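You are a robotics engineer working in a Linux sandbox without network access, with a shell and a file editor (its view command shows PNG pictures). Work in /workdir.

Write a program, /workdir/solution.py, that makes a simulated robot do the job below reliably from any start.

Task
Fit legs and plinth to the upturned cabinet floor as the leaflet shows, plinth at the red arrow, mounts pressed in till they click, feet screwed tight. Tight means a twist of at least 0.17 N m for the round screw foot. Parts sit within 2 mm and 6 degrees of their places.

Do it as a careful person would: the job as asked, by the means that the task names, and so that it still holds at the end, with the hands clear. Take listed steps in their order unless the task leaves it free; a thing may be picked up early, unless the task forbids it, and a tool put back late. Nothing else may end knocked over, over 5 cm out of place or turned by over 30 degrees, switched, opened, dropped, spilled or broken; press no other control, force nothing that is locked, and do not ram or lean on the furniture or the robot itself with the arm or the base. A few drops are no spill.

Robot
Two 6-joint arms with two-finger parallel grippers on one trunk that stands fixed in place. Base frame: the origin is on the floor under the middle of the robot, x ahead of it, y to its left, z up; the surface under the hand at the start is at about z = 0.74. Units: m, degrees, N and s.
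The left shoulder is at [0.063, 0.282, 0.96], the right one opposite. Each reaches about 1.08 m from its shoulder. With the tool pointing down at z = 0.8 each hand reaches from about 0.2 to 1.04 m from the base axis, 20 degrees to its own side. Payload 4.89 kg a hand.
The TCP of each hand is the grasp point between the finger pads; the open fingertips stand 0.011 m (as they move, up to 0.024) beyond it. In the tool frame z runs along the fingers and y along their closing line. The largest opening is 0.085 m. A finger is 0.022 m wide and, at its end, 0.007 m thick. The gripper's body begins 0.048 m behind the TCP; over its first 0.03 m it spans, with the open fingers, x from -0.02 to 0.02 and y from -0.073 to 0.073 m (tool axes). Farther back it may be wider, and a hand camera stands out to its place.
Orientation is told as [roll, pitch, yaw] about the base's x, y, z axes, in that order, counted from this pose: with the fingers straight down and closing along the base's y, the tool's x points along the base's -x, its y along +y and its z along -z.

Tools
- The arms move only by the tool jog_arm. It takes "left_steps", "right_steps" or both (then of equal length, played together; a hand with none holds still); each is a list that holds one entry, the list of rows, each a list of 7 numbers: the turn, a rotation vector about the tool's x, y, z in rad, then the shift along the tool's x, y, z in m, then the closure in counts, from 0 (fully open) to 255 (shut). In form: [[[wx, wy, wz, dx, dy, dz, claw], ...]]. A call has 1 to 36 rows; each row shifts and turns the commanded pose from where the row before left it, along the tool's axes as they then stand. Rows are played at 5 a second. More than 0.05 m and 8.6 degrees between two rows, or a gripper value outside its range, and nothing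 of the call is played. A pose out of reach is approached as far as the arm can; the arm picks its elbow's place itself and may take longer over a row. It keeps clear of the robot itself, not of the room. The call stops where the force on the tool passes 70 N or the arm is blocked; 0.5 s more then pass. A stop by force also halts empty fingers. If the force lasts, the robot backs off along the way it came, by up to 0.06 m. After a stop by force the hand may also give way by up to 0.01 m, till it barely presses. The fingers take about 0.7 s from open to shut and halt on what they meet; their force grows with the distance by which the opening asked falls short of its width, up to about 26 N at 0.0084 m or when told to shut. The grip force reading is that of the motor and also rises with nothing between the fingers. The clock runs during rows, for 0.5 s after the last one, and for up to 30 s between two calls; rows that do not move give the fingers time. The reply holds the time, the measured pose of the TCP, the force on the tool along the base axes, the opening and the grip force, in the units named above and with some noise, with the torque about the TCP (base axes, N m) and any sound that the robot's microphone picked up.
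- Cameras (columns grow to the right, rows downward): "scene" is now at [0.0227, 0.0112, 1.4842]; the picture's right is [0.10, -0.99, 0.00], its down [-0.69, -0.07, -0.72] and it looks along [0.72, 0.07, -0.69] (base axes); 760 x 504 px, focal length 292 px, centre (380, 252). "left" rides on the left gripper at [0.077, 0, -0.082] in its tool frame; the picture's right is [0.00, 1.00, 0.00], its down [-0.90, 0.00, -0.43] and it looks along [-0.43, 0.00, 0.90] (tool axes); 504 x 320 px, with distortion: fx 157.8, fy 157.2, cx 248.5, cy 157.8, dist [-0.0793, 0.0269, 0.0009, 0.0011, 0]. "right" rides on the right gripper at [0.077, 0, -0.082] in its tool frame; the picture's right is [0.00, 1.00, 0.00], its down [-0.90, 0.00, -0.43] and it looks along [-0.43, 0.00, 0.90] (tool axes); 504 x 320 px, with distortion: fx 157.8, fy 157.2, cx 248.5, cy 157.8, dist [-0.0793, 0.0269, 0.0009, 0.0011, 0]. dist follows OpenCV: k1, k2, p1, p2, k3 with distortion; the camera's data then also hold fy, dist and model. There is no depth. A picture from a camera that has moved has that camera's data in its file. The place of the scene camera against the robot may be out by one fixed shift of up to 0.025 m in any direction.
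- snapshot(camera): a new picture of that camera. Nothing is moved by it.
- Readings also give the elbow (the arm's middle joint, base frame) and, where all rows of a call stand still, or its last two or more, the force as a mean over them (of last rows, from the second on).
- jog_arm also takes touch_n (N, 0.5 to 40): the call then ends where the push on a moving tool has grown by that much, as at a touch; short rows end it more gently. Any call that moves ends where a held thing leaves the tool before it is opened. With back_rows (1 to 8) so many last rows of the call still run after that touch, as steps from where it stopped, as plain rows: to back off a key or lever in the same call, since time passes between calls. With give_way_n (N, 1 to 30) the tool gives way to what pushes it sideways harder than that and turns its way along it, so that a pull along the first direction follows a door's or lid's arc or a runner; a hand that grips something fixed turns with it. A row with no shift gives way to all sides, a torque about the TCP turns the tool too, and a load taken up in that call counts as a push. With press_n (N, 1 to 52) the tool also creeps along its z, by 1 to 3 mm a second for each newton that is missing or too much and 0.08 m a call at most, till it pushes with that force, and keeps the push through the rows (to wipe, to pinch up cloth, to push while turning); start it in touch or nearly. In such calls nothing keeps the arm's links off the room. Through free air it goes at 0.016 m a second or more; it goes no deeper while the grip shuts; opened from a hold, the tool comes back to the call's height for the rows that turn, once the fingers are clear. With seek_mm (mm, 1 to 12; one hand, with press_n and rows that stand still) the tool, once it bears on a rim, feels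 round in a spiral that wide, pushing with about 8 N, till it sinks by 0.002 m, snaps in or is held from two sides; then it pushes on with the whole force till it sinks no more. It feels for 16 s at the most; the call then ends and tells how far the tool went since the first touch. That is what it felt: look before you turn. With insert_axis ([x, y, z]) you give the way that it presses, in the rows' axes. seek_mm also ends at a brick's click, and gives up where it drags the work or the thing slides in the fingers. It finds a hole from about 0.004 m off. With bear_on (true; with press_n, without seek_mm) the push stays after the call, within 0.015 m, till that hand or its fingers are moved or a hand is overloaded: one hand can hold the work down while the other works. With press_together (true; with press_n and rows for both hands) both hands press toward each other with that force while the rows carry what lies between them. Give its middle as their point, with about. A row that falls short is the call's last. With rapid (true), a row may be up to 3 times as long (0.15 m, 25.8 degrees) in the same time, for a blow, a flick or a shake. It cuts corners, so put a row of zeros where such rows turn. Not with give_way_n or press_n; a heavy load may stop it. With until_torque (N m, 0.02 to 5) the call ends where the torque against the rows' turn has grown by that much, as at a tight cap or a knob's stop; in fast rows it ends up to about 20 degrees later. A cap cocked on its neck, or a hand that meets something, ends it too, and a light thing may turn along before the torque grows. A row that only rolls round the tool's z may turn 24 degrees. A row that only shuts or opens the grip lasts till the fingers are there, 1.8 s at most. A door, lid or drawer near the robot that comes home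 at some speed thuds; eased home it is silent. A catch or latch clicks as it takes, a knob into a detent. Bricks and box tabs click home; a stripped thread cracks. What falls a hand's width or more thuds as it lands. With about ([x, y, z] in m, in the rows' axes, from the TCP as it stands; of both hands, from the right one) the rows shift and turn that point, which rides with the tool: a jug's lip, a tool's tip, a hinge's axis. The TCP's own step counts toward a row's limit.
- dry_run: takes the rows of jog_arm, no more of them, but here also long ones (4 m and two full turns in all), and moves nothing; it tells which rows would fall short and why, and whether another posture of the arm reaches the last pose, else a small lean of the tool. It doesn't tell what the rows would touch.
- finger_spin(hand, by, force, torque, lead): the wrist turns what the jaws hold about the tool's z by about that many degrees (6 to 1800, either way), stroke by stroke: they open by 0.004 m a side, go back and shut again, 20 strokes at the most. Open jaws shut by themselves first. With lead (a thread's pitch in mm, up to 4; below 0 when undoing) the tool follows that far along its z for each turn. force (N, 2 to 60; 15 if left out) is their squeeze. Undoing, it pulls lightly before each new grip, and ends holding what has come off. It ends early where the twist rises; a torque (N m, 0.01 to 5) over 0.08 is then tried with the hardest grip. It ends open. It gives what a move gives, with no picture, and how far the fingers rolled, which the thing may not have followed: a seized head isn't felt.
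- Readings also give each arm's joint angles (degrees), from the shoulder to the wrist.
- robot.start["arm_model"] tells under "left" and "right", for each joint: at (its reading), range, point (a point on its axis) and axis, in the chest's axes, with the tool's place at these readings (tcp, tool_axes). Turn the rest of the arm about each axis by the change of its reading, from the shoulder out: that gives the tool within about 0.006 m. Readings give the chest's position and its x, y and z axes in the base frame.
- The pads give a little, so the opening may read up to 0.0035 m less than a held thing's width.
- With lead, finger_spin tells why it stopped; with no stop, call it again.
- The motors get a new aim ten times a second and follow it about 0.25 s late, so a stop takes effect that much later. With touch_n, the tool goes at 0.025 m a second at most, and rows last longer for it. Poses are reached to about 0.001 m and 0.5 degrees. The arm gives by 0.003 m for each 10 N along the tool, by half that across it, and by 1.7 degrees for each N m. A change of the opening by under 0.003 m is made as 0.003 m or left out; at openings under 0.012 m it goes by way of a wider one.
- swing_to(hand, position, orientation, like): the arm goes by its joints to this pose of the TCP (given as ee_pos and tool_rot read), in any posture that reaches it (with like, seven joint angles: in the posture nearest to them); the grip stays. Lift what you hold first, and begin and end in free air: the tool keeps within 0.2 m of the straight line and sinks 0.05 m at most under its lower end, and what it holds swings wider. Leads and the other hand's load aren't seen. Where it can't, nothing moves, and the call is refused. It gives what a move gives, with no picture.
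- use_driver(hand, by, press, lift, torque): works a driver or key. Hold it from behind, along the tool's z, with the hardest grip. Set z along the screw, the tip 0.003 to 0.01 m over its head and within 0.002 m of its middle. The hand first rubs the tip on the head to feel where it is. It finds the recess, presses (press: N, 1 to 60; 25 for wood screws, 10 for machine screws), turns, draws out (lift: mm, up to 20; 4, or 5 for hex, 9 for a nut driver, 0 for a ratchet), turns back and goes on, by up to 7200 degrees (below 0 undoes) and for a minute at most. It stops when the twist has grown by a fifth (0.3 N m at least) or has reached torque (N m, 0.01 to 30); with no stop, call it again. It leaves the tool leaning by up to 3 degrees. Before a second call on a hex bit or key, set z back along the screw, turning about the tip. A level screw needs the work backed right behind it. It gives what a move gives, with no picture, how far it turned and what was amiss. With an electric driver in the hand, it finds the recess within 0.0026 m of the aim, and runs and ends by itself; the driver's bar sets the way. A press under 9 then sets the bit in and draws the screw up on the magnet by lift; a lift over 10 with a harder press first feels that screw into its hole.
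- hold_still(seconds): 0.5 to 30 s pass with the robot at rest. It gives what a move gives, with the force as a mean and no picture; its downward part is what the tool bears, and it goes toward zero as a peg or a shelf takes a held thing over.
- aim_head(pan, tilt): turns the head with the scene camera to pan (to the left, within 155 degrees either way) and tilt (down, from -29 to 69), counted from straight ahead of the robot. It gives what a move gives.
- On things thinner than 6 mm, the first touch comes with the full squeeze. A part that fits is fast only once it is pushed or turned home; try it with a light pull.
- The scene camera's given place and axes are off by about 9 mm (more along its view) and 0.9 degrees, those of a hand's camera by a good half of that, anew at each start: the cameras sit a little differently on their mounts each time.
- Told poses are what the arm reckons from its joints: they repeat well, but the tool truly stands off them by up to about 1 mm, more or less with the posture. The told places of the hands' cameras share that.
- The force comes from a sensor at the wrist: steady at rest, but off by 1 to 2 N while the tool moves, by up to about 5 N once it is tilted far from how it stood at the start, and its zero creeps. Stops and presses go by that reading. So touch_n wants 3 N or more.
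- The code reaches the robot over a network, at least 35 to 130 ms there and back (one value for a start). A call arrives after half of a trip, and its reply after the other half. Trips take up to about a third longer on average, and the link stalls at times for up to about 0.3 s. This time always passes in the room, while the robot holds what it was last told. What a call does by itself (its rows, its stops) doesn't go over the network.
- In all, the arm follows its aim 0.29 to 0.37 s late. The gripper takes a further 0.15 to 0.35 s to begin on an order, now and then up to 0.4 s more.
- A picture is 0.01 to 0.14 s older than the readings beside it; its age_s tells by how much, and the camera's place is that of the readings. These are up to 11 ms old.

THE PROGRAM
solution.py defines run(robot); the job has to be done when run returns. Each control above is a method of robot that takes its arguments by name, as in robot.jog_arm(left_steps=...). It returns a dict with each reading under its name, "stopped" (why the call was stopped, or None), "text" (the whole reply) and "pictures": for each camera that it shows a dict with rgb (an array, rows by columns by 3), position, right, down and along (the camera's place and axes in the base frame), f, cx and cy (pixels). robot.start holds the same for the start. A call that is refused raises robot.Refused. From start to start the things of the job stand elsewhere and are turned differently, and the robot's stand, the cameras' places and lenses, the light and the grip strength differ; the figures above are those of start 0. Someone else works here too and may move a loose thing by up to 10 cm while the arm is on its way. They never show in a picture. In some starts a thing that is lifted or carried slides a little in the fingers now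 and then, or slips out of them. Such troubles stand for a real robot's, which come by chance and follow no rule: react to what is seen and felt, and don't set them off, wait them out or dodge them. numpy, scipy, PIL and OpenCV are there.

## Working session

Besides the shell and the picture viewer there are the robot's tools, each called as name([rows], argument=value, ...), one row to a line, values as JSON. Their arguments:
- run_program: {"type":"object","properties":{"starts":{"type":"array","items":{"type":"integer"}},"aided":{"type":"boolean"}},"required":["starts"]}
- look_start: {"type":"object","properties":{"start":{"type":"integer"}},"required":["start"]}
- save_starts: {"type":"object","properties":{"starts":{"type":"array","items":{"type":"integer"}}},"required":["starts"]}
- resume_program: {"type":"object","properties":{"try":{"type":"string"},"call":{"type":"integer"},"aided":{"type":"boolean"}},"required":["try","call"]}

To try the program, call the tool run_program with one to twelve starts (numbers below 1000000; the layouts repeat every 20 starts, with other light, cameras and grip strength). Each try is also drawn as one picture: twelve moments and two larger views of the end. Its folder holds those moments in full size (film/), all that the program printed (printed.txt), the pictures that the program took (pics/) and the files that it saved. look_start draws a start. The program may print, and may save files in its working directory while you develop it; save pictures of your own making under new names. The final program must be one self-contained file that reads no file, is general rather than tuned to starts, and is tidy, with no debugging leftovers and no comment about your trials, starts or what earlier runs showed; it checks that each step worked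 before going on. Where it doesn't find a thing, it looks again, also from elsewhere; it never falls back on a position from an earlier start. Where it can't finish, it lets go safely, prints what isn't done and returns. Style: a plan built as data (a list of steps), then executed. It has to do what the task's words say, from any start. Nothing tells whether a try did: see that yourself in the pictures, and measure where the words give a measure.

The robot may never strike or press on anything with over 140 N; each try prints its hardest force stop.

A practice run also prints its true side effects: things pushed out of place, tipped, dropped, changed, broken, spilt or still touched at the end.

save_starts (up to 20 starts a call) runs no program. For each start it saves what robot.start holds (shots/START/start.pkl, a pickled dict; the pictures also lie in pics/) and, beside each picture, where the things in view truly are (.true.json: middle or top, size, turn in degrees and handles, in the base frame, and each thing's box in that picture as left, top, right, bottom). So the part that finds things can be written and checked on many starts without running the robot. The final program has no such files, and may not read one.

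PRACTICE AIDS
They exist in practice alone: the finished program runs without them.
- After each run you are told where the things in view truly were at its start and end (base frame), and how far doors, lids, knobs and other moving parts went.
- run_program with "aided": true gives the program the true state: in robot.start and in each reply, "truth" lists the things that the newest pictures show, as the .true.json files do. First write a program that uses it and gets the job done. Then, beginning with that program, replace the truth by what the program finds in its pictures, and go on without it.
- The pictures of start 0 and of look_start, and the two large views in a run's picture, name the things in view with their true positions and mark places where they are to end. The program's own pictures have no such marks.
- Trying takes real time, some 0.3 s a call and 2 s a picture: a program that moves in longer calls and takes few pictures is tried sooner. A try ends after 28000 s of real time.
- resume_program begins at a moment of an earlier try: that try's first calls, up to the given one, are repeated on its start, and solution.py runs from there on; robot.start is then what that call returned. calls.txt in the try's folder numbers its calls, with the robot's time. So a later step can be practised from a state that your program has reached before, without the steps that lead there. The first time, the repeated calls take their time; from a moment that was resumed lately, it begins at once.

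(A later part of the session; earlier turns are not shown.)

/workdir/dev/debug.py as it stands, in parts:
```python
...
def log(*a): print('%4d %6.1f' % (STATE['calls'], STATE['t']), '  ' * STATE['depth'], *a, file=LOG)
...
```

```bash
cd /workdir; grep -v -E "choose|grasp |take, |took|update|stock" runs/016_start106/log.txt | cut -c1-260
```

```text
  72   88.5  FIT mount 2 setbacks 0
  79  127.7      inspect 0.66 [ 602.7 -288.   761.5] [ 0.5  0.5 92.4] moved 0.4 err [-2.2  3.1 -0. ] tilt 0.7/0 yaw 92/-87.0
 106  169.0      gauge 0.57 [ 0.   0.3 -0.9] [ 0.7  0.4 -0.2] bias [ 0.1  0.1 -1.4] gap 41.6 z 914 err [-0.3 -0.5 -0.1] tilt 50.8/50 yaw -90/90.0
 112  181.0    seat 0.71 floor [-0.5 -0.3  0. ] 0.2 host [-0.  0.  0.] 0.0 tool right [657.9 230.2 850.2] [ 0.9 -0.2 -0.5] err [-0.1  0.3 -0.1] tilt 0.3/1 yaw 90/-90.0
 117  188.0      hover (2.5, 1) h 16.6 F [ 0.1 -0.4 -0.3] T [0.03 0.03 0.  ] gap 41.6 [ 2.2  1.1 16.6] [ 0.1  0.3 -0.3]
 118  190.2      push [ -0.   -0.  -21.6] 4 short 16.4 F [ 0.  -0.3  1. ] T [ 0.03 -0.01  0.01] gap 41.6 [ 2.   1.2 10.9] [ 0.1  0.3 -0.3]
 119  195.7      >> jog_arm {'press_n': 9, 'seek_mm': 5, 'insert_axis': [0.0052359638314195805, -0.006981164600572739, 0.9999619232868698]} ['the right tool went since the first touch: [0.0009, -0.0019, -0.0095]', 'stopped in row 2 (right hand): it sank and be
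 119  195.7      sought h 1.2 F [ 1.  -0.3  2.9] T [ 0.03  0.05 -0.01] gap 41.6 [0.2 0.3 1.2] [-0.1  0.  -0.3]
 120  196.8      settled h 1.2 F [-0.1 -0.5  2.1] T [ 0.03  0.01 -0.01] gap 41.6 [0.1 0.3 1.2] [-0.1  0.  -0.3]
 121  198.2      push [ 0.   0.  14.8] 14 short 0.0 F [-0.2 -0.2 -0.7] T [ 0.   -0.01 -0.01] gap 41.6 [ 0.3  0.4 15.6] [-0.2  0.  -0.3]
 125  202.2      hover (0, 0) h 15.6 F [-0.1 -0.2 -0.1] T [ 0.01  0.   -0.02] gap 41.6 [-0.1 -0.2 15.6] [-0.1 -0.5 -0.3]
 126  204.7      push [ -0.   -0.  -20.6] 4 short 13.1 F [-0.2 -0.6 -0.6] T [ 0.07  0.06 -0.01] gap 41.6 [-0.2 -0.3  8.6] [-0.  -0.5 -0.3]
 127  222.5      >> jog_arm {'press_n': 9, 'seek_mm': 5, 'insert_axis': [0.00698126029796155, -0.02094190953135708, 0.9997563195248292]} ['the right tool went since the first touch: [-0.0004, -0.0019, -0.0003]']
 127  222.5      sought h 0.8 F [ 4.3 -4.2  9.2] T [-0.04  0.03  0.11] gap 41.6 [-2.1  0.5  0.8] [ 0.4  0.6 -0.4]
 128  223.6      settled h 0.8 F [ 4.2 -3.8  8.9] T [-0.04  0.01  0.1 ] gap 41.6 [-2.   0.5  0.8] [ 0.4  0.6 -0.4]
 129  227.6        >> jog_arm {'touch_n': 38} ['heard: snap']
 129  227.6      push [ -0.   -0.  -22.8] 38 short 20.9 F [-3.1 -2.   3.2] T [ 0.    0.1  -0.01] gap 41.6 [-2.1  0.3 -1.1] [ 0.2  0.7 -0.5]
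 129  227.6    inserted
 133  233.7    measure 0.57 [-1.8  0.3 -0.6] [ 0.9 -0.3 -0.2] err [-0.2  0.1 -0.4] tilt 1.0/0 yaw 90/-90.0
 133  233.7  FIT mount 1 setbacks 0
 140  245.3      inspect 0.61 [ 598.3 -194.2  761.3] [ -0.8  -0.4 -87.5] moved 0.5 err [-1.6  2.9 -0.2] tilt 0.9/0 yaw -88/-87.0
 167  285.7      gauge 0.56 [ 0.   0.6 -1. ] [0.2 0.1 0. ] bias [-0.1  0.  -1.1] gap 41.6 z 912 err [-0.1 -0.9  0.4] tilt 49.9/49 yaw 90/91.0
 171  295.1    seat 0.68 floor [ 0.4 -2.   0. ] 0.3 host [ 0. -0.  0.] 0.0 tool right [655.2  33.4 847.9] [ 0.  -0.4 -0.2] err [0.2 0.5 0.6] tilt 0.3/1 yaw -90/-90.0
 175  300.9      hover (0, -3) h 16.3 F [ 0.2  0.2 -0.1] T [-0.02  0.03  0.  ] gap 41.6 [-0.2 -2.6 16.3] [ 0.1  0.2 -0.1]
 176  303.1      push [ -0.   -0.  -21.3] 4 short 16.4 F [0.2 0.  0.5] T [-0.03  0.    0.  ] gap 41.6 [ 0.5 -3.3 11. ] [ 0.1  0.2 -0.1]
 177  308.5      >> jog_arm {'press_n': 9, 'seek_mm': 5, 'insert_axis': [0.003490651415223744, -0.006981217765734759, 0.9999695385116513]} ['the right tool went since the first touch: [0.003, 0.0007, -0.0098]', 'stopped in row 2 (right hand): it sank and bears
 177  308.5      sought h 1.1 F [0.9 0.2 2.5] T [ 0.02  0.06 -0.01] gap 41.6 [ 0.  -0.3  1.1] [-0.  -0.   0.3]
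 178  309.6      settled h 1.2 F [ 0.6 -0.1  1.3] T [ 0.    0.05 -0.01] gap 41.6 [ 0.  -0.3  1.2] [-0.  -0.   0.3]
 179  311.0      push [ 0.   0.  14.8] 14 short 0.0 F [ 0.2  0.3 -0.7] T [-0.06  0.03 -0.02] gap 41.6 [-0.1 -0.  15.5] [ 0.1 -0.   0.3]
 183  315.0      hover (0, 0) h 15.7 F [ 0.1 -0.5 -0.5] T [ 0.06  0.03 -0.01] gap 41.6 [-0.1 -0.2 15.7] [-0.  -0.  -0.2]
 184  318.7      push [ -0.   -0.  -20.7] 4 short 6.0 F [ 0.3 -0.2  1.2] T [0.03 0.09 0.02] gap 41.6 [-0.1 -0.1  1.2] [-0.  -0.  -0.2]
 185  322.4        >> jog_arm {'touch_n': 38} ['heard: snap']
 185  322.4      push [ -0.   -0.  -23.2] 38 short 21.3 F [ 0.4 -0.7  1.4] T [0.   0.01 0.02] gap 41.6 [-0.4  0.3 -0.7] [ 0.3 -0.1 -0.1]
 185  322.4    inserted
 189  327.9    measure 0.48 [ 0.2 -0.2 -0.2] [-0.7  0.2  0.2] err [ 0.4 -0.2 -0. ] tilt 0.8/0 yaw -89/-90.0
 189  327.9  FIT leg 2 setbacks 0
 196  339.5      inspect 0.58 [ 692.7 -127.   770.4] [-0.1  0.   2.9] moved 0.7 err [-1.3  3.   1. ] tilt 0.1/0 yaw 3/-87.0
 223  379.6      gauge 0.58 [0.1 0.1 0.5] [ 0.4 -0.2  1.2] bias [ 0.1  0.3 -0.8] gap 28.0 z 918 err [ 0.3 -0.7  0.6] tilt 50.5/50 yaw 179/90.0
 226  387.5    seat 0.49 floor [ 1.  -0.2  0. ] -0.2 host [-0.7 -0.2  0. ] -0.3 tool right [654.6 227.8 906.9] [0.3 0.6 1.8] err [ 0.1 -0.5  0.6] tilt 0.4/1 yaw 1/-88.0
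 230  393.4      hover (3.5, 1) h 23.9 F [ 0.3 -0.4 -0.4] T [0.05 0.05 0.  ] gap 28.0 [ 3.5  2.1 23.9] [ 0.1 -0.  -0.1]
 231  395.8      push [ -0.   -0.  -28.9] 4 short 22.7 F [-0.7 -0.7  0. ] T [0.03 0.07 0.  ] gap 28.0 [ 2.2  1.8 17.8] [ 0.1  0.1 -0.1]
 232  399.7      >> jog_arm {'press_n': 9, 'seek_mm': 5, 'insert_axis': [-0.005235963831419574, -0.01047164057162013, 0.9999314623645437]} ['the right tool went since the first touch: [-0.002, -0.0012, -0.0173]', 'stopped in row 2 (right hand): it sank and bea
 232  399.7      sought h 0.1 F [0.  0.5 1.5] T [-0.03 -0.02  0.  ] gap 28.0 [ 0.3 -0.1  0.1] [-0.3 -0.1 -1.6]
 233  400.8      settled h 0.1 F [0.2 0.2 1. ] T [-0.05  0.02  0.  ] gap 28.0 [ 0.3 -0.1  0.1] [-0.3 -0.1 -1.6]
 234  402.6      push [ 0.   0.  23.9] 14 short 0.0 F [-0.1  0.2 -0.5] T [-0.04 -0.01 -0.02] gap 28.0 [ 0.3  0.1 24.3] [-0.3 -0.1 -1.6]
 238  406.6      hover (0, 0) h 24.8 F [-0.1  0.1 -0.2] T [-0.02  0.    0.01] gap 28.0 [ 0.   0.5 24.8] [0.  0.4 0. ]
 239  411.9      push [ -0.   -0.  -29.8] 4 short 6.1 F [ 0.4 -0.2  1.3] T [-0.03  0.05  0.01] gap 28.0 [-0.1 -0.1  0.3] [-0.1  0.4  0. ]
 239  411.9    inserted
 243  417.6    measure 0.69 [-0.6  0.3 -0.3] [0.1 0.3 0.8] err [-0.   0.1  0.1] tilt 0.4/0 yaw 1/-89.0
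 243  417.6  FIT leg 1 setbacks 0
 250  428.5      inspect 0.61 [722.2 -63.2 769.4] [-0.1  2.7  2.9] moved 0.5 err [-1.8  2.9 -0. ] tilt 2.7/3 yaw 3/-177.0
 275  465.6      gauge 0.62 [ 0.5  0.2 -0.2] [ 0.5 -0.2  1.4] bias [ 0.   0.4 -0.9] gap 28.0 z 918 err [ 0.7 -0.7 -0.2] tilt 50.5/50 yaw 179/0.0
 278  473.3    seat 0.45 floor [-0.2  0.1  0. ] 0.2 host [-0.2  0.   0. ] 0.1 tool right [657.5  31.9 904.8] [0.8 0.2 1.4] err [-0.2  0.   0.2] tilt 0.3/1 yaw 0/-179.0
 282  479.0      hover (0, -3.8) h 23.7 F [ 0.6  0.2 -0.5] T [-0.03  0.09  0.  ] gap 28.0 [-0.5 -4.1 23.7] [-0.1  0.   0.3]
 283  481.2      push [ -0.   -0.  -28.7] 4 short 23.4 F [ 0.  -0.4  1.1] T [0.02 0.02 0.  ] gap 28.0 [-0.1 -4.2 18.6] [-0.1  0.   0.3]
 284  486.8      >> jog_arm {'press_n': 9, 'seek_mm': 5, 'insert_axis': [-0.0034906514152237356, -0.006981217765734759, 0.9999695385116513]} ['the right tool went since the first touch: [0.0001, 0.0032, -0.0188]', 'stopped in row 2 (right hand): it sank and be
 284  486.8      sought h -0.2 F [0.5 0.2 1.2] T [-0.08 -0.01  0.01] gap 28.0 [ 0.2 -0.6 -0.2] [-0.  -0.1 -0.9]
 285  487.9      settled h -0.2 F [-0.1  0.2  0.1] T [-0.04  0.01  0.  ] gap 28.0 [ 0.2 -0.5 -0.2] [ 0.1 -0.1 -0.9]
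 286  489.6      push [ 0.   0.  24.2] 14 short 0.0 F [ 0.1  0.1 -1.2] T [-0.01  0.03 -0.01] gap 28.0 [ 0.1 -0.5 23.4] [ 0.1 -0.1 -0.9]
 290  493.6      hover (0, 0) h 23.1 F [ 0.1  0.3 -0.2] T [-0.05  0.04 -0.01] gap 28.0 [-0.4  0.3 23.1] [-0.   0.4 -0.4]
 291  498.7      push [ -0.   -0.  -28.1] 4 short 4.1 F [-0.1 -0.4  0.5] T [-0.04 -0.02  0.  ] gap 28.0 [ 0.  -0.1 -0.1] [-0.3  0.3 -0.5]
 291  498.7    inserted
 295  504.4    measure 0.70 [-0.1  0.3 -0.6] [-0.1  0.2  0.8] err [ 0.7  0.2 -0.2] tilt 0.2/0 yaw 1/-179.0
 295  504.4  FIT catch 2 setbacks 0
 302  514.4      inspect 0.63 [600.9 -93.8 748.9] [  0.4  -0.2 -87.1] moved 0.6 err [-2.2  2.7 -0.3] tilt 0.5/0 yaw -87/-87.0
 328  553.5      gauge 0.68 [ 0.2  0.4 -0.3] [0.3 1.  0.3] bias [-0.1 -0.1 -0.2] gap 38.8 z 912 err [ 0.5 -0.5  0. ] tilt 50.6/51 yaw 89/89.0
 331  560.6    seat 0.49 floor [ 0.9 -0.1  0. ] -0.2 host [-0.7  0.1  0. ] -0.1 tool right [655.9 227.8 925. ] [ 0.3 -1.   0.7] err [-0.2  0.7  0.7] tilt 0.0/0 yaw -90/-89.0
 335  566.5      hover (3.5, 1) h 43.8 F [ 0.2  0.1 -0.3] T [-0.01  0.05  0.  ] gap 38.8 [ 4.   0.5 43.8] [-0.1 -0.   0.4]
 336  568.8      push [ -0.   -0.  -48.8] 4 short 44.0 F [ 0.4 -0.2  0.7] T [0.01 0.06 0.01] gap 38.8 [ 3.2  0.6 39.1] [-0.1 -0.   0.4]
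 337  586.2      >> jog_arm {'press_n': 9, 'seek_mm': 5, 'insert_axis': [0.01570731731182068, -0.005235317883555583, 0.9998629264201788]} ['the right tool went since the first touch: [-0.0017, 0.0062, 0.0]']
 337  586.2      sought h 38.8 F [-1.9 -2.4  7.6] T [0.13 0.12 0.04] gap 38.8 [-3.6 -1.2 38.8] [-0.1  0.3 -0.1]
 338  587.3      settled h 38.8 F [-0.9 -1.7  7.5] T [0.14 0.11 0.02] gap 38.8 [-3.5 -1.  38.8] [-0.1  0.4 -0.2]
 339  588.5      push [0.  0.  5.2] 14 short 0.0 F [ 0.  -0.5 -0.1] T [0.06 0.01 0.  ] gap 38.8 [-3.8 -1.1 39.6] [-0.1  0.3 -0.2]
 342  591.7      hover (0, 0) h 44.0 F [ 0.5  0.3 -0.4] T [-0.06  0.1  -0.01] gap 38.8 [-0.  -0.2 44. ] [ 0.  -0.1  0.3]
 344  601.3      push [ -0.  -0. -49.] 4 short 6.2 F [-0.4  0.3  1.3] T [0.03 0.11 0.  ] gap 38.8 [-0.2  0.4  1.1] [-0.1 -0.1  0.3]
 344  601.3    inserted
 348  606.9    measure 0.54 [-0.7 -0.   0.4] [ 0.3 -0.1  0.3] err [0.3 0.4 0.3] tilt 0.3/0 yaw -90/-89.0
 348  606.9  FIT catch 1 setbacks 0
 356  620.6      inspect 0.51 [633.3 352.  748. ] [ -0.4   0.4 -90.5] moved 1.6 err [-1.7  2.  -1.1] tilt 0.6/0 yaw -91/-90.0
 382  660.1      gauge 0.57 [ 0.6  1.2 -2.8] [-0.3  0.3  0.5] bias [-0.6  0.   0. ] gap 38.8 z 910 err [1.2 0.3 0.6] tilt 50.6/50 yaw 90/90.0
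 385  667.7    seat 0.41 floor [-0.4 -0.5  0. ] -0.1 host [0.1 0.4 0. ] 0.6 tool left [657.7  31.1 921.6] [-0.3 -0.2  0.7] err [-1.9  2.   0.5] tilt 0.1/1 yaw -90/-90.0
 389  673.7      hover (0, -3.8) h 43.9 F [-0.9 -1.9 -1.5] T [ 0.26 -0.12  0.  ] gap 38.8 [ 0.5 -3.6 43.9] [-0.1  0.   0.1]
 390  675.6      push [ -0.   -0.  -48.9] 4 short 44.7 F [-0.4 -2.4 -0.1] T [ 0.34 -0.04  0.02] gap 38.8 [ 0.7 -3.3 39.9] [-0.1  0.   0.1]
 391  693.0      >> jog_arm {'press_n': 9, 'seek_mm': 5, 'insert_axis': [0.003490651415223731, 0.005235931932136121, 0.9999801999887294]} ['the left tool went since the first touch: [0.0052, 0.0015, -0.0001]']
 391  693.0      sought h 39.5 F [-1.9 -2.   7. ] T [ 0.16 -0.14  0.01] gap 38.8 [-0.7  2.8 39.5] [ 0.6 -0.1 -0.5]
 392  694.1      settled h 39.5 F [-2.  -2.1  7. ] T [ 0.18 -0.15  0.  ] gap 38.8 [-0.7  2.8 39.5] [ 0.6 -0.1 -0.5]
 393  695.1      push [0.  0.  4.5] 14 short 0.0 F [-0.6 -1.  -1.3] T [ 0.13 -0.08  0.01] gap 38.8 [-1.6  2.4 40.7] [ 0.  -0.2 -0.5]
 398  700.2      hover (0, 0) h 43.6 F [-0.4 -1.1 -1. ] T [ 0.14 -0.05  0.  ] gap 38.8 [-0.1 -0.4 43.6] [ 0.1 -0.2 -0. ]
 400  709.5      push [ -0.   -0.  -48.6] 4 short 6.5 F [-0.1 -1.3  0.3] T [ 0.16 -0.03  0.  ] gap 38.8 [0.3 0.4 2. ] [ 0.1 -0.1 -0. ]
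 400  709.5    inserted
 404  715.2    measure 0.58 [-0.7  0.7 -0.5] [0.  0.  0.7] err [-1.6  2.4 -2. ] tilt 0.0/0 yaw -89/-89.0
 404  715.2  FIT foot 1 setbacks 0
 414  733.5      inspect 0.68 [ 700.9 -290.7  774.5] [-0.7  3.4  0.7] moved 0.9 err [  2.6 -82.8   0.2] tilt 3.5/0 yaw 1/-87.0
 441  776.7      gauge 0.53 [-1.6  1.   1. ] [-2.4 -3.3  7.3] bias [ 0.2  0.2 -1.2] gap 50.4 z 914 err [  36.1 -194.8  132. ] tilt 48.5/3 yaw -176/-4.0
 444  780.4    seat 0.34 floor [-0.5  0.6  0. ] 0.2 host [ 0.5 -0.1  0. ] 0.6 tool right [654.3 227.7 939.1] [  -2.1    3.8 -152.5] err [ -40.8 -215.   150.2] tilt 0.3/3 yaw -150/-4.0
 445  783.4      hover (3.5, 1) h 15.7 F [-0.3 -0.4  0.3] T [ 0.05 -0.04  0.02] gap 50.4 [ 3.5  1.1 28. ] [ 0.1  0.1 -0.2]
 446  787.7      push [ -0.   -0.  -20.7] 4 short 4.9 F [1.1 0.4 0.8] T [ 0.01 -0.04  0.04] gap 50.4 [ 3.1  0.7 12.1] [ 0.1  0.2 -0.2]
 447  789.2      push [ 0.   0.  15.9] 14 short 0.0 F [ 0.6 -0.2 -1.4] T [0.04 0.08 0.01] gap 50.4 [ 3.2  0.8 27.5] [ 0.1  0.1 -0.2]
 451  793.2      hover (0, 0) h 15.9 F [-1.6 -3.2  1.6] T [-0.33  0.2   0.02] gap 50.4 [ 0.2  0.4 28.2] [ 0.   0.1 -0.2]
 452  794.7      push [ -0.   -0.  -20.9] 4 short 20.9 F [ 0.5 -2.1  0.3] T [-0.11  0.02  0.04] gap 50.4 [ 0.2  0.1 27.9] [ 0.3  0.  -0.1]
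 453  798.3      >> jog_arm {'press_n': 9, 'seek_mm': 5, 'insert_axis': [-0.06279051952931335, 0.0278665417476396, 0.9976376128175327]} ['the right tool went since the first touch: [-0.0001, -0.0012, -0.0154]', 'stopped in row 2 (right hand): it sank and bears
 453  798.3      sought h -0.5 F [ 0.2 -0.6  1.7] T [-0.04  0.    0.04] gap 50.4 [ 0.8  1.1 11.8] [-0.2 -0.4 -0. ]
 454  799.4      settled h -0.4 F [ 0.  -0.4  1. ] T [ 0.02 -0.01  0.02] gap 50.4 [ 0.8  1.3 11.9] [-0.2 -0.5 -0.1]
 454  799.4    inserted
 458  805.1    measure 0.53 [-0.3  0.1 12.1] [-0.3 -0.6  0.1] err [ -39.9 -214.1   88.6] tilt 0.7/3 yaw -150/-4.0
 458  805.1  FIT plinth 1 setbacks 0
 465  817.6      inspect 0.69 [ 793.1 -174.1  749. ] [ -0.   -0.1 -87.1] moved 0.2 err [-1.5  2.2 -0.1] tilt 0.1/0 yaw -87/-87.0
 492  860.0      gauge 0.64 [-0.9  0.1  0.9] [-0.1  0.1  0.3] bias [-1.1  0.8  1. ] gap 16.1 z 1003 err [0. 1. 0.] tilt 49.9/50 yaw 159/159.0
 496  871.4    seat 0.82 floor [ 0.1 -0.1  0. ] 0.0 host [ 0. -0.  0.] 0.0 tool right [608.3 131.9 886.7] [ -0.4   0.1 -89.4] err [-0.4 -0.5 -1.3] tilt 0.4/0 yaw -90/-89.0
 500  877.4      hover (2.5, 0) h 27.3 F [ 0.3  0.3 -2.7] T [-0.04  0.08  0.  ] gap 16.1 [ 2.6 -0.1 27.3] [ 0.2 -0.3 -0. ]
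 501  883.4      push [ -0.   -0.  -32.3] 4 short 3.9 F [ 0.1 -0.7 -1.9] T [0.14 0.03 0.  ] gap 16.1 [ 2.6  0.3 -1.5] [ 0.2 -0.1 -0. ]
 502  885.4      push [ 0.   0.  28.5] 14 short 0.0 F [ 0.3 -0.2 -2.8] T [0.03 0.04 0.  ] gap 16.1 [ 2.6  0.3 26.5] [ 0.2 -0.3 -0. ]
 506  889.4      hover (0, 0) h 27.1 F [ 0.  -0.3 -3.1] T [0.04 0.01 0.02] gap 16.1 [ 0.9 -0.1 27.1] [-0.  -0.4 -0. ]
 507  895.5      push [ -0.   -0.  -32.1] 4 short 3.9 F [ 0.3 -0.2 -1.9] T [0.24 0.08 0.02] gap 16.1 [ 0.8  0.6 -1.3] [-0.  -0.2 -0. ]
 507  895.5    inserted
 511  901.0    measure 0.74 [0.8 0.8 0.1] [-0.1 -0.2  0.2] err [ 0.8 -0.1  0.5] tilt 0.3/0 yaw -89/-89.0
 511  901.0  FIT vent 1 setbacks 0
 519  915.6      inspect 0.40 [866.3 402.9 753.1] [ 5.4  6.5 37.7] moved 1.1 err [-1.9  1.8 -1.1] tilt 8.4/8 yaw 38/38.0
 546  957.8      gauge 0.42 [ 0.5  0.7 -1.7] [1.  0.2 0.4] bias [-1.   1.3  0.3] gap 22.0 z 943 err [0.2 1.3 0.4] tilt 49.1/50 yaw 180/180.0
 549  962.8    seat 0.58 floor [-0.2  0.   0. ] -0.2 host [ 1.  -0.5  0. ] -0.0 tool left [606.  129.7 951.2] [  1.   -0.4 -89.5] err [ 1.   1.1 -0.2] tilt 0.2/1 yaw -90/-90.0
 551  966.8      hover (1.5, 0) h 55.2 F [-0.1 -0.9 -0.2] T [ 0.12 -0.01  0.01] gap 22.0 [ 1.7  0.2 55.2] [ 0.  -0.2  0. ]
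 553  978.0      push [ -0.   -0.  -60.2] 4 short 6.5 F [-0.1 -1.3  0.2] T [ 0.17 -0.04  0.01] gap 22.0 [1.1 1.8 1.3] [0.  0.2 0.1]
 554  980.9      push [ 0.   0.  53.7] 14 short 0.0 F [ 0.3 -0.7 -1. ] T [0.09 0.05 0.  ] gap 22.0 [ 1.3  1.2 55.3] [0.  0.1 0.1]
 558  984.9      hover (0, 0) h 55.3 F [-0.3 -1.4 -1.6] T [ 0.18 -0.05 -0.01] gap 22.0 [-0.  -0.1 55.3] [0.  0.1 0.1]
 560  995.9      push [ -0.   -0.  -60.3] 4 short 6.5 F [-0.2 -1.3  0.4] T [ 0.18 -0.03  0.01] gap 22.0 [0.3 1.6 1.2] [0.  0.2 0.1]
 560  995.9    inserted
 564 1001.6    measure 0.46 [-0.1  1.3  0.1] [ 0.1 -0.1  0.1] err [-1.4  2.  -0.8] tilt 0.2/0 yaw -90/-89.0
 565 1005.1  END wall 1292
```

```bash
cd /workdir; cat > dev/brief.sh <<'E'
#!/bin/bash
# brief.sh RUN : compact log
grep -v -E "choose|grasp |take, |took|update|stock|settled|inserted|hover \(0, 0\)|push \[ ?0\. +0\. " runs/$1/log.txt | sed -E "s/>> jog_arm \{[^}]*\}/>>/; s/ T \[[^]]*\]//; s/ +/ /g; s/\[ /[/g; s/the (left|right) tool went since the first touch//; s/stopped in row . \((left|right) hand\): //; s/; the commanded pose.*//" | cut -c1-200
E
chmod +x dev/brief.sh; dev/brief.sh 016_start119 | grep -v -E "measure|inspect"
```

```text
 75 93.0 FIT mount 2 setbacks 0
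 112 177.2 gauge 0.52 [0.3 0.3 -1.4] [-1.1 -0.7 -0.2] bias [0.3 0.6 -0.4] gap 41.5 z 914 err [-0.2 -0.9 -0.2] tilt 49.2/49 yaw -90/90.0
 116 187.0 seat 0.66 floor [0.2 0. 0. ] -0.1 host [-0. 0. 0.] -0.0 tool right [799.1 -68.6 848.2] [-1.1 0.8 -1.8] err [-0.3 0.2 0.2] tilt 0.1/0 yaw 88/-92.0
 117 189.8 hover (2.5, 1) h 16.1 F [0.4 0.2 -0.3] gap 41.5 [2.3 0.9 16.1] [0.1 0.1 0.1]
 118 192.1 push [-0. -0. -21.1] 4 short 15.4 F [0.5 -0.9 -0.1] gap 41.5 [2. 0.8 10.3] [0.1 0.1 0.1]
 119 196.2 >> [': [0.0, -0.0011, -0.0084]', 'it sank and bears again, or is held from two sides
 119 196.2 sought h 1.5 F [1.4 -0.1 1.4] gap 41.5 [0.8 0.4 1.5] [-0. -0.3 0. ]
 126 206.4 push [-0. -0. -20.7] 4 short 6.1 F [0.8 0.2 1. ] gap 41.5 [0.4 0.4 1.4] [-0. -0.3 0. ]
 127 210.2 >> ['heard: snap']
 127 210.2 push [-0. -0. -23.4] 38 short 21.2 F [-2.1 -1.2 3.8] gap 41.5 [0.9 -0.1 -0.8] [-0.5 -0.9 0.2]
 131 215.9 FIT mount 1 setbacks 0
 172 281.3 gauge 0.51 [-1.2 0.4 -1. ] [1.6 0.6 0.5] bias [-0.1 1.8 -0.4] gap 41.5 z 914 err [0.3 -0.7 0.7] tilt 48.5/50 yaw -90/-89.0
 176 290.8 seat 0.63 floor [-0.7 -0.1 -0. ] 0.1 host [-0. 0. 0.] 0.0 tool left [803.2 125.8 849.1] [1.7 -0.7 -1.2] err [-0.3 0.8 0.4] tilt 0.1/2 yaw 88/89.0
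 180 296.6 hover (0, -3) h 15.7 F [0.6 -0.3 -0.2] gap 41.5 [0.1 -3.1 15.7] [0.2 0.2 0. ]
 181 298.7 push [-0. -0. -20.7] 4 short 15.9 F [0.5 -0.4 1.2] gap 41.5 [0.1 -3.6 11.1] [0.2 0.3 0. ]
 182 305.5 >> [': [-0.0026, -0.0017, -0.0096]', 'it sank and bears again, or is held from two sides
 182 305.5 sought h 1.7 F [0.4 0.1 2.1] gap 41.5 [-1.3 -1.2 1.7] [-0.3 -0.2 -0.2]
 189 314.4 push [-0. -0. -21.5] 4 short 15.7 F [0.9 -0.7 0.4] gap 41.5 [-0. 0.1 10.3] [0.1 0. -0.1]
 190 317.3 >> [': [0.001, 0.0001, -0.008]', 'it sank and bears again, or is held from two sides
 190 317.3 sought h 1.3 F [0.2 -0.7 2. ] gap 41.5 [-0.9 -1.1 1.3] [0.3 0.8 -0.7]
 192 322.0 >> ['heard: snap']
 192 322.0 push [-0. -0. -23.4] 38 short 21.8 F [-2.9 -0.6 2.6] gap 41.5 [-1. -1.4 -0.3] [0.4 1.4 -0.7]
 196 328.1 FIT leg 2 setbacks 0
 232 382.2 gauge 0.64 [-1.7 0.2 -1.3] [0.8 -0.7 3. ] bias [-0.2 0.7 -0.6] gap 27.9 z 919 err [0.2 0.4 0.9] tilt 49.4/50 yaw 178/91.0
 235 390.1 seat 0.49 floor [0.3 -0.1 0. ] -0.1 host [-0.4 -0.2 0. ] -0.2 tool left [802.8 126.4 905.2] [0.9 0.8 1.3] err [0.1 0.1 1.2] tilt 0.1/1 yaw -2/-88.0
 239 396.1 hover (3.5, 1) h 23.6 F [0.4 -0.3 -0.4] gap 27.9 [3. 1.6 23.6] [-0.1 0.3 0.1]
 240 398.3 push [-0. -0. -28.6] 4 short 23.0 F [0.3 -1.3 0.3] gap 27.9 [3.2 0.6 18.3] [-0.2 0.3 0.1]
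 241 403.8 >> [': [-0.0017, -0.0017, -0.017]', 'it sank and bears again, or is held from two sides
 241 403.8 sought h 1.1 F [0. -0.6 1.6] gap 27.9 [1.4 -1.2 1.1] [-0.1 -0. -1.9]
 246 411.1 push [-0. -0. -28.9] 4 short 21.6 F [1.5 -0.8 0.7] gap 27.9 [0.6 -0.6 16.8] [-0.1 -0.1 -0. ]
 247 415.5 >> [': [0.0005, 0.0, -0.0154]', 'it sank and bears again, or is held from two sides
 247 415.5 sought h 0.8 F [-0.1 0.2 1.7] gap 27.9 [0.5 -1. 0.8] [-0.7 0.3 -1.3]
 252 422.4 FIT leg 1 setbacks 0
 291 487.6 gauge 0.57 [-0.5 0.2 -0.6] [-0.4 -0.7 0.6] bias [0.1 0.3 -0.2] gap 27.9 z 916 err [0.3 -0.9 0.1] tilt 49.3/49 yaw 180/-180.0
 294 495.4 seat 0.49 floor [0.4 -0.1 0. ] 0.2 host [-0.6 0.1 0. ] -0.1 tool right [799.2 -68.9 904.4] [-0.8 0.9 -1.5] err [0.4 -0.2 1.1] tilt 0.5/1 yaw -2/-2.0
 298 501.2 hover (0, -3.8) h 24.3 F [0.4 0.2 -0.3] gap 27.9 [0.3 -4.1 24.3] [0.2 -0.2 0. ]
 299 503.4 push [-0. -0. -29.3] 4 short 24.5 F [0.7 0. 0.9] gap 27.9 [-0.1 -4.5 19.2] [0.1 -0.2 0. ]
 300 510.8 >> [': [-0.0003, 0.0047, -0.0189]', 'it sank and bears again, or is held from two sides
 300 510.8 sought h 0.2 F [0.6 0. 1. ] gap 27.9 [-0. 0.6 0.2] [0.2 -0.2 -0.5]
 307 522.9 push [-0. -0. -29.1] 4 short 5.4 F [0.7 0.5 0.3] gap 27.9 [0.4 0.6 0.3] [0.3 -0.3 0. ]
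 311 528.4 FIT catch 2 setbacks 0
 345 581.0 gauge 0.63 [0.4 -0.1 -1.1] [0.5 0.6 0.4] bias [0.1 0.2 0.5] gap 38.7 z 912 err [-0.1 -0.5 0.3] tilt 51.0/51 yaw 89/90.0
 348 588.1 seat 0.46 floor [0.1 0.1 0. ] 0.0 host [-0.7 0.1 0. ] 0.2 tool right [798.7 -69.3 923.7] [0.8 -1. -1. ] err [-0.2 -0. 1.1] tilt 0.5/1 yaw -91/-91.0
 352 594.2 hover (3.5, 1) h 44.2 F [0.6 -0.2 -0.4] gap 38.7 [3.4 1. 44.2] [-0. -0.2 -0. ]
 353 596.5 push [-0. -0. -49.2] 4 short 44.4 F [0.6 -0.3 0.2] gap 38.7 [3.2 0.9 39.2] [-0. -0.2 -0. ]
 354 613.9 >> [': [-0.0016, 0.0052, -0.0001]']
 354 613.9 sought h 39.0 F [0.3 -1.6 6.9] gap 38.7 [-2.4 -1. 39. ] [-0.1 0.3 -0.1]
 363 630.5 push [-0. -0. -49.3] 4 short 6.4 F [1. 0.1 0.8] gap 38.7 [0.1 0.5 1.1] [-0. -0.2 -0.1]
 367 636.0 FIT catch 1 setbacks 0
 405 696.7 gauge 0.61 [-1.8 0.7 -0.8] [-0.1 0.1 -0.1] bias [0.1 1.3 -0.4] gap 38.7 z 912 err [0.1 0.4 1.4] tilt 50.5/51 yaw 91/91.0
 408 703.9 seat 0.43 floor [-0.7 -0.1 0. ] -0.0 host [-0.5 -0.1 0. ] -0.0 tool left [801.5 126.3 923.7] [-0.4 -0.1 -1.8] err [-0.7 1.1 0.5] tilt 0.3/0 yaw -92/-92.0
 412 709.9 hover (0, -3.8) h 44.7 F [0.3 0.6 0.3] gap 38.7 [0.3 -3.2 44.7] [-0. 0.2 -0.1]
 413 712.2 push [-0. -0. -49.7] 4 short 45.1 F [0.6 0.3 1.1] gap 38.7 [0.3 -3.1 39.5] [-0. 0.2 -0.1]
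 414 729.8 >> [': [-0.0079, -0.0056, -0.0002]']
 414 729.8 sought h 39.1 F [-0.3 -0.9 8.7] gap 38.7 [6.2 -10.5 39.1] [0.5 0.4 -0.1]
 423 746.8 push [-0. -0. -49.5] 4 short 6.8 F [0.7 0.4 1.2] gap 38.7 [-0.5 0.5 1.4] [-0. 0.3 -0.1]
 427 752.3 FIT foot 1 setbacks 0
 460 806.6 gauge 0.54 [-1.1 0.2 -0.4] [0.1 -4.2 6.6] bias [-0.1 1.6 -0.7] gap 50.5 z 914 err [-0.1 -0.3 0.2] tilt 49.5/49 yaw 179/130.0
 464 818.6 seat 0.31 floor [-0.7 0.1 0. ] 0.1 host [0.2 0.5 0. ] -0.9 tool left [804.5 127.7 936.5] [0.6 4.2 154.9] err [-0.3 0.2 -0.3] tilt 0.1/1 yaw 158/95.0
 468 824.3 hover (3.5, 1) h 14.7 F [0.4 -0.1 0.5] gap 50.5 [3.7 0.3 27. ] [0.2 -0.3 -0.3]
 469 826.5 push [-0. -0. -19.7] 4 short 14.8 F [0. 0.4 0.9] gap 50.5 [3.6 0.5 23.1] [0.1 -0.2 -0.3]
 470 831.7 >> [': [0.0027, -0.0008, -0.0103]', 'it sank and bears again, or is held from two sides
 470 831.7 sought h 0.3 F [0.7 -0.2 1.3] gap 50.5 [0.8 0.5 12.6] [0.3 -0.2 -0.3]
 474 839.6 push [-0. -0. -20.7] 4 short 5.2 F [-0.4 -0.1 1.1] gap 50.5 [0. 0.4 12.5] [-0. -0. -0.4]
 478 845.1 FIT plinth 1 setbacks 0
 515 907.5 gauge 0.61 [-0.7 0.1 -0.8] [0. -0.5 0.4] bias [-0.2 -0.3 0.7] gap 16.1 z 1000 err [-0.2 -1.2 0.2] tilt 60.5/61 yaw -13/-12.0
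 519 914.8 seat 0.78 floor [0. 0.6 0. ] -0.2 host [-0. 0. 0.] -0.0 tool right [752.5 26.1 881.7] [0. -14.4 89. ] err [0.1 0.1 0.8] tilt 0.1/0 yaw -91/-91.0
 521 918.6 hover (2.5, 0) h 26.8 F [0.5 -0.2 -2. ] gap 16.1 [2.7 -0.3 26.8] [-0.2 -0.1 -0.1]
 522 924.5 push [-0. -0. -31.8] 4 short 5.5 F [0.3 0.1 -1.2] gap 16.1 [2.8 0. 0.8] [-0.2 0. -0.1]
 528 936.5 push [-0. -0. -32.1] 4 short 5.7 F [0.4 0.2 -1.6] gap 16.1 [-0.4 0.4 0.7] [-0.2 -0.1 -0.1]
 532 942.0 FIT vent 1 setbacks 0
 567 999.1 gauge 0.42 [-1.8 0.3 -0.8] [0.5 -0.1 0.1] bias [0.2 1.3 -0. ] gap 22.0 z 943 err [-0.4 0.1 0.8] tilt 51.5/52 yaw 12/12.0
 571 1009.5 seat 0.56 floor [-0.1 -0.1 0. ] 0.2 host [0.7 0.7 0. ] 0.1 tool left [752.4 28. 951.7] [0.6 -14.9 88. ] err [-0. 0.6 -0.1] tilt 0.2/1 yaw -92/-92.0
 575 1015.5 hover (1.5, 0) h 54.5 F [0.7 0. -1.1] gap 22.0 [2. -0.5 54.5] [-0.2 0. -0.1]
 577 1027.3 push [-0. -0. -59.5] 4 short 5.1 F [1.2 0.4 0.8] gap 22.0 [1.7 -0.3 0.6] [-0.1 -0.1 0.1]
 583 1037.9 push [-0. -0. -59.9] 4 short 45.2 F [0.5 -0.6 -0.9] gap 22.0 [0.6 -0.1 40.3] [-0.2 -0.1 -0.1]
 584 1057.9 >> [': [-0.0038, 0.0005, -0.0003]']
 584 1057.9 sought h 0.1 F [5.1 -9.2 6.5] gap 22.0 [-0.2 -3.3 0.1] [0.6 0. -2.2]
 592 1071.8 END wall 1371
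```

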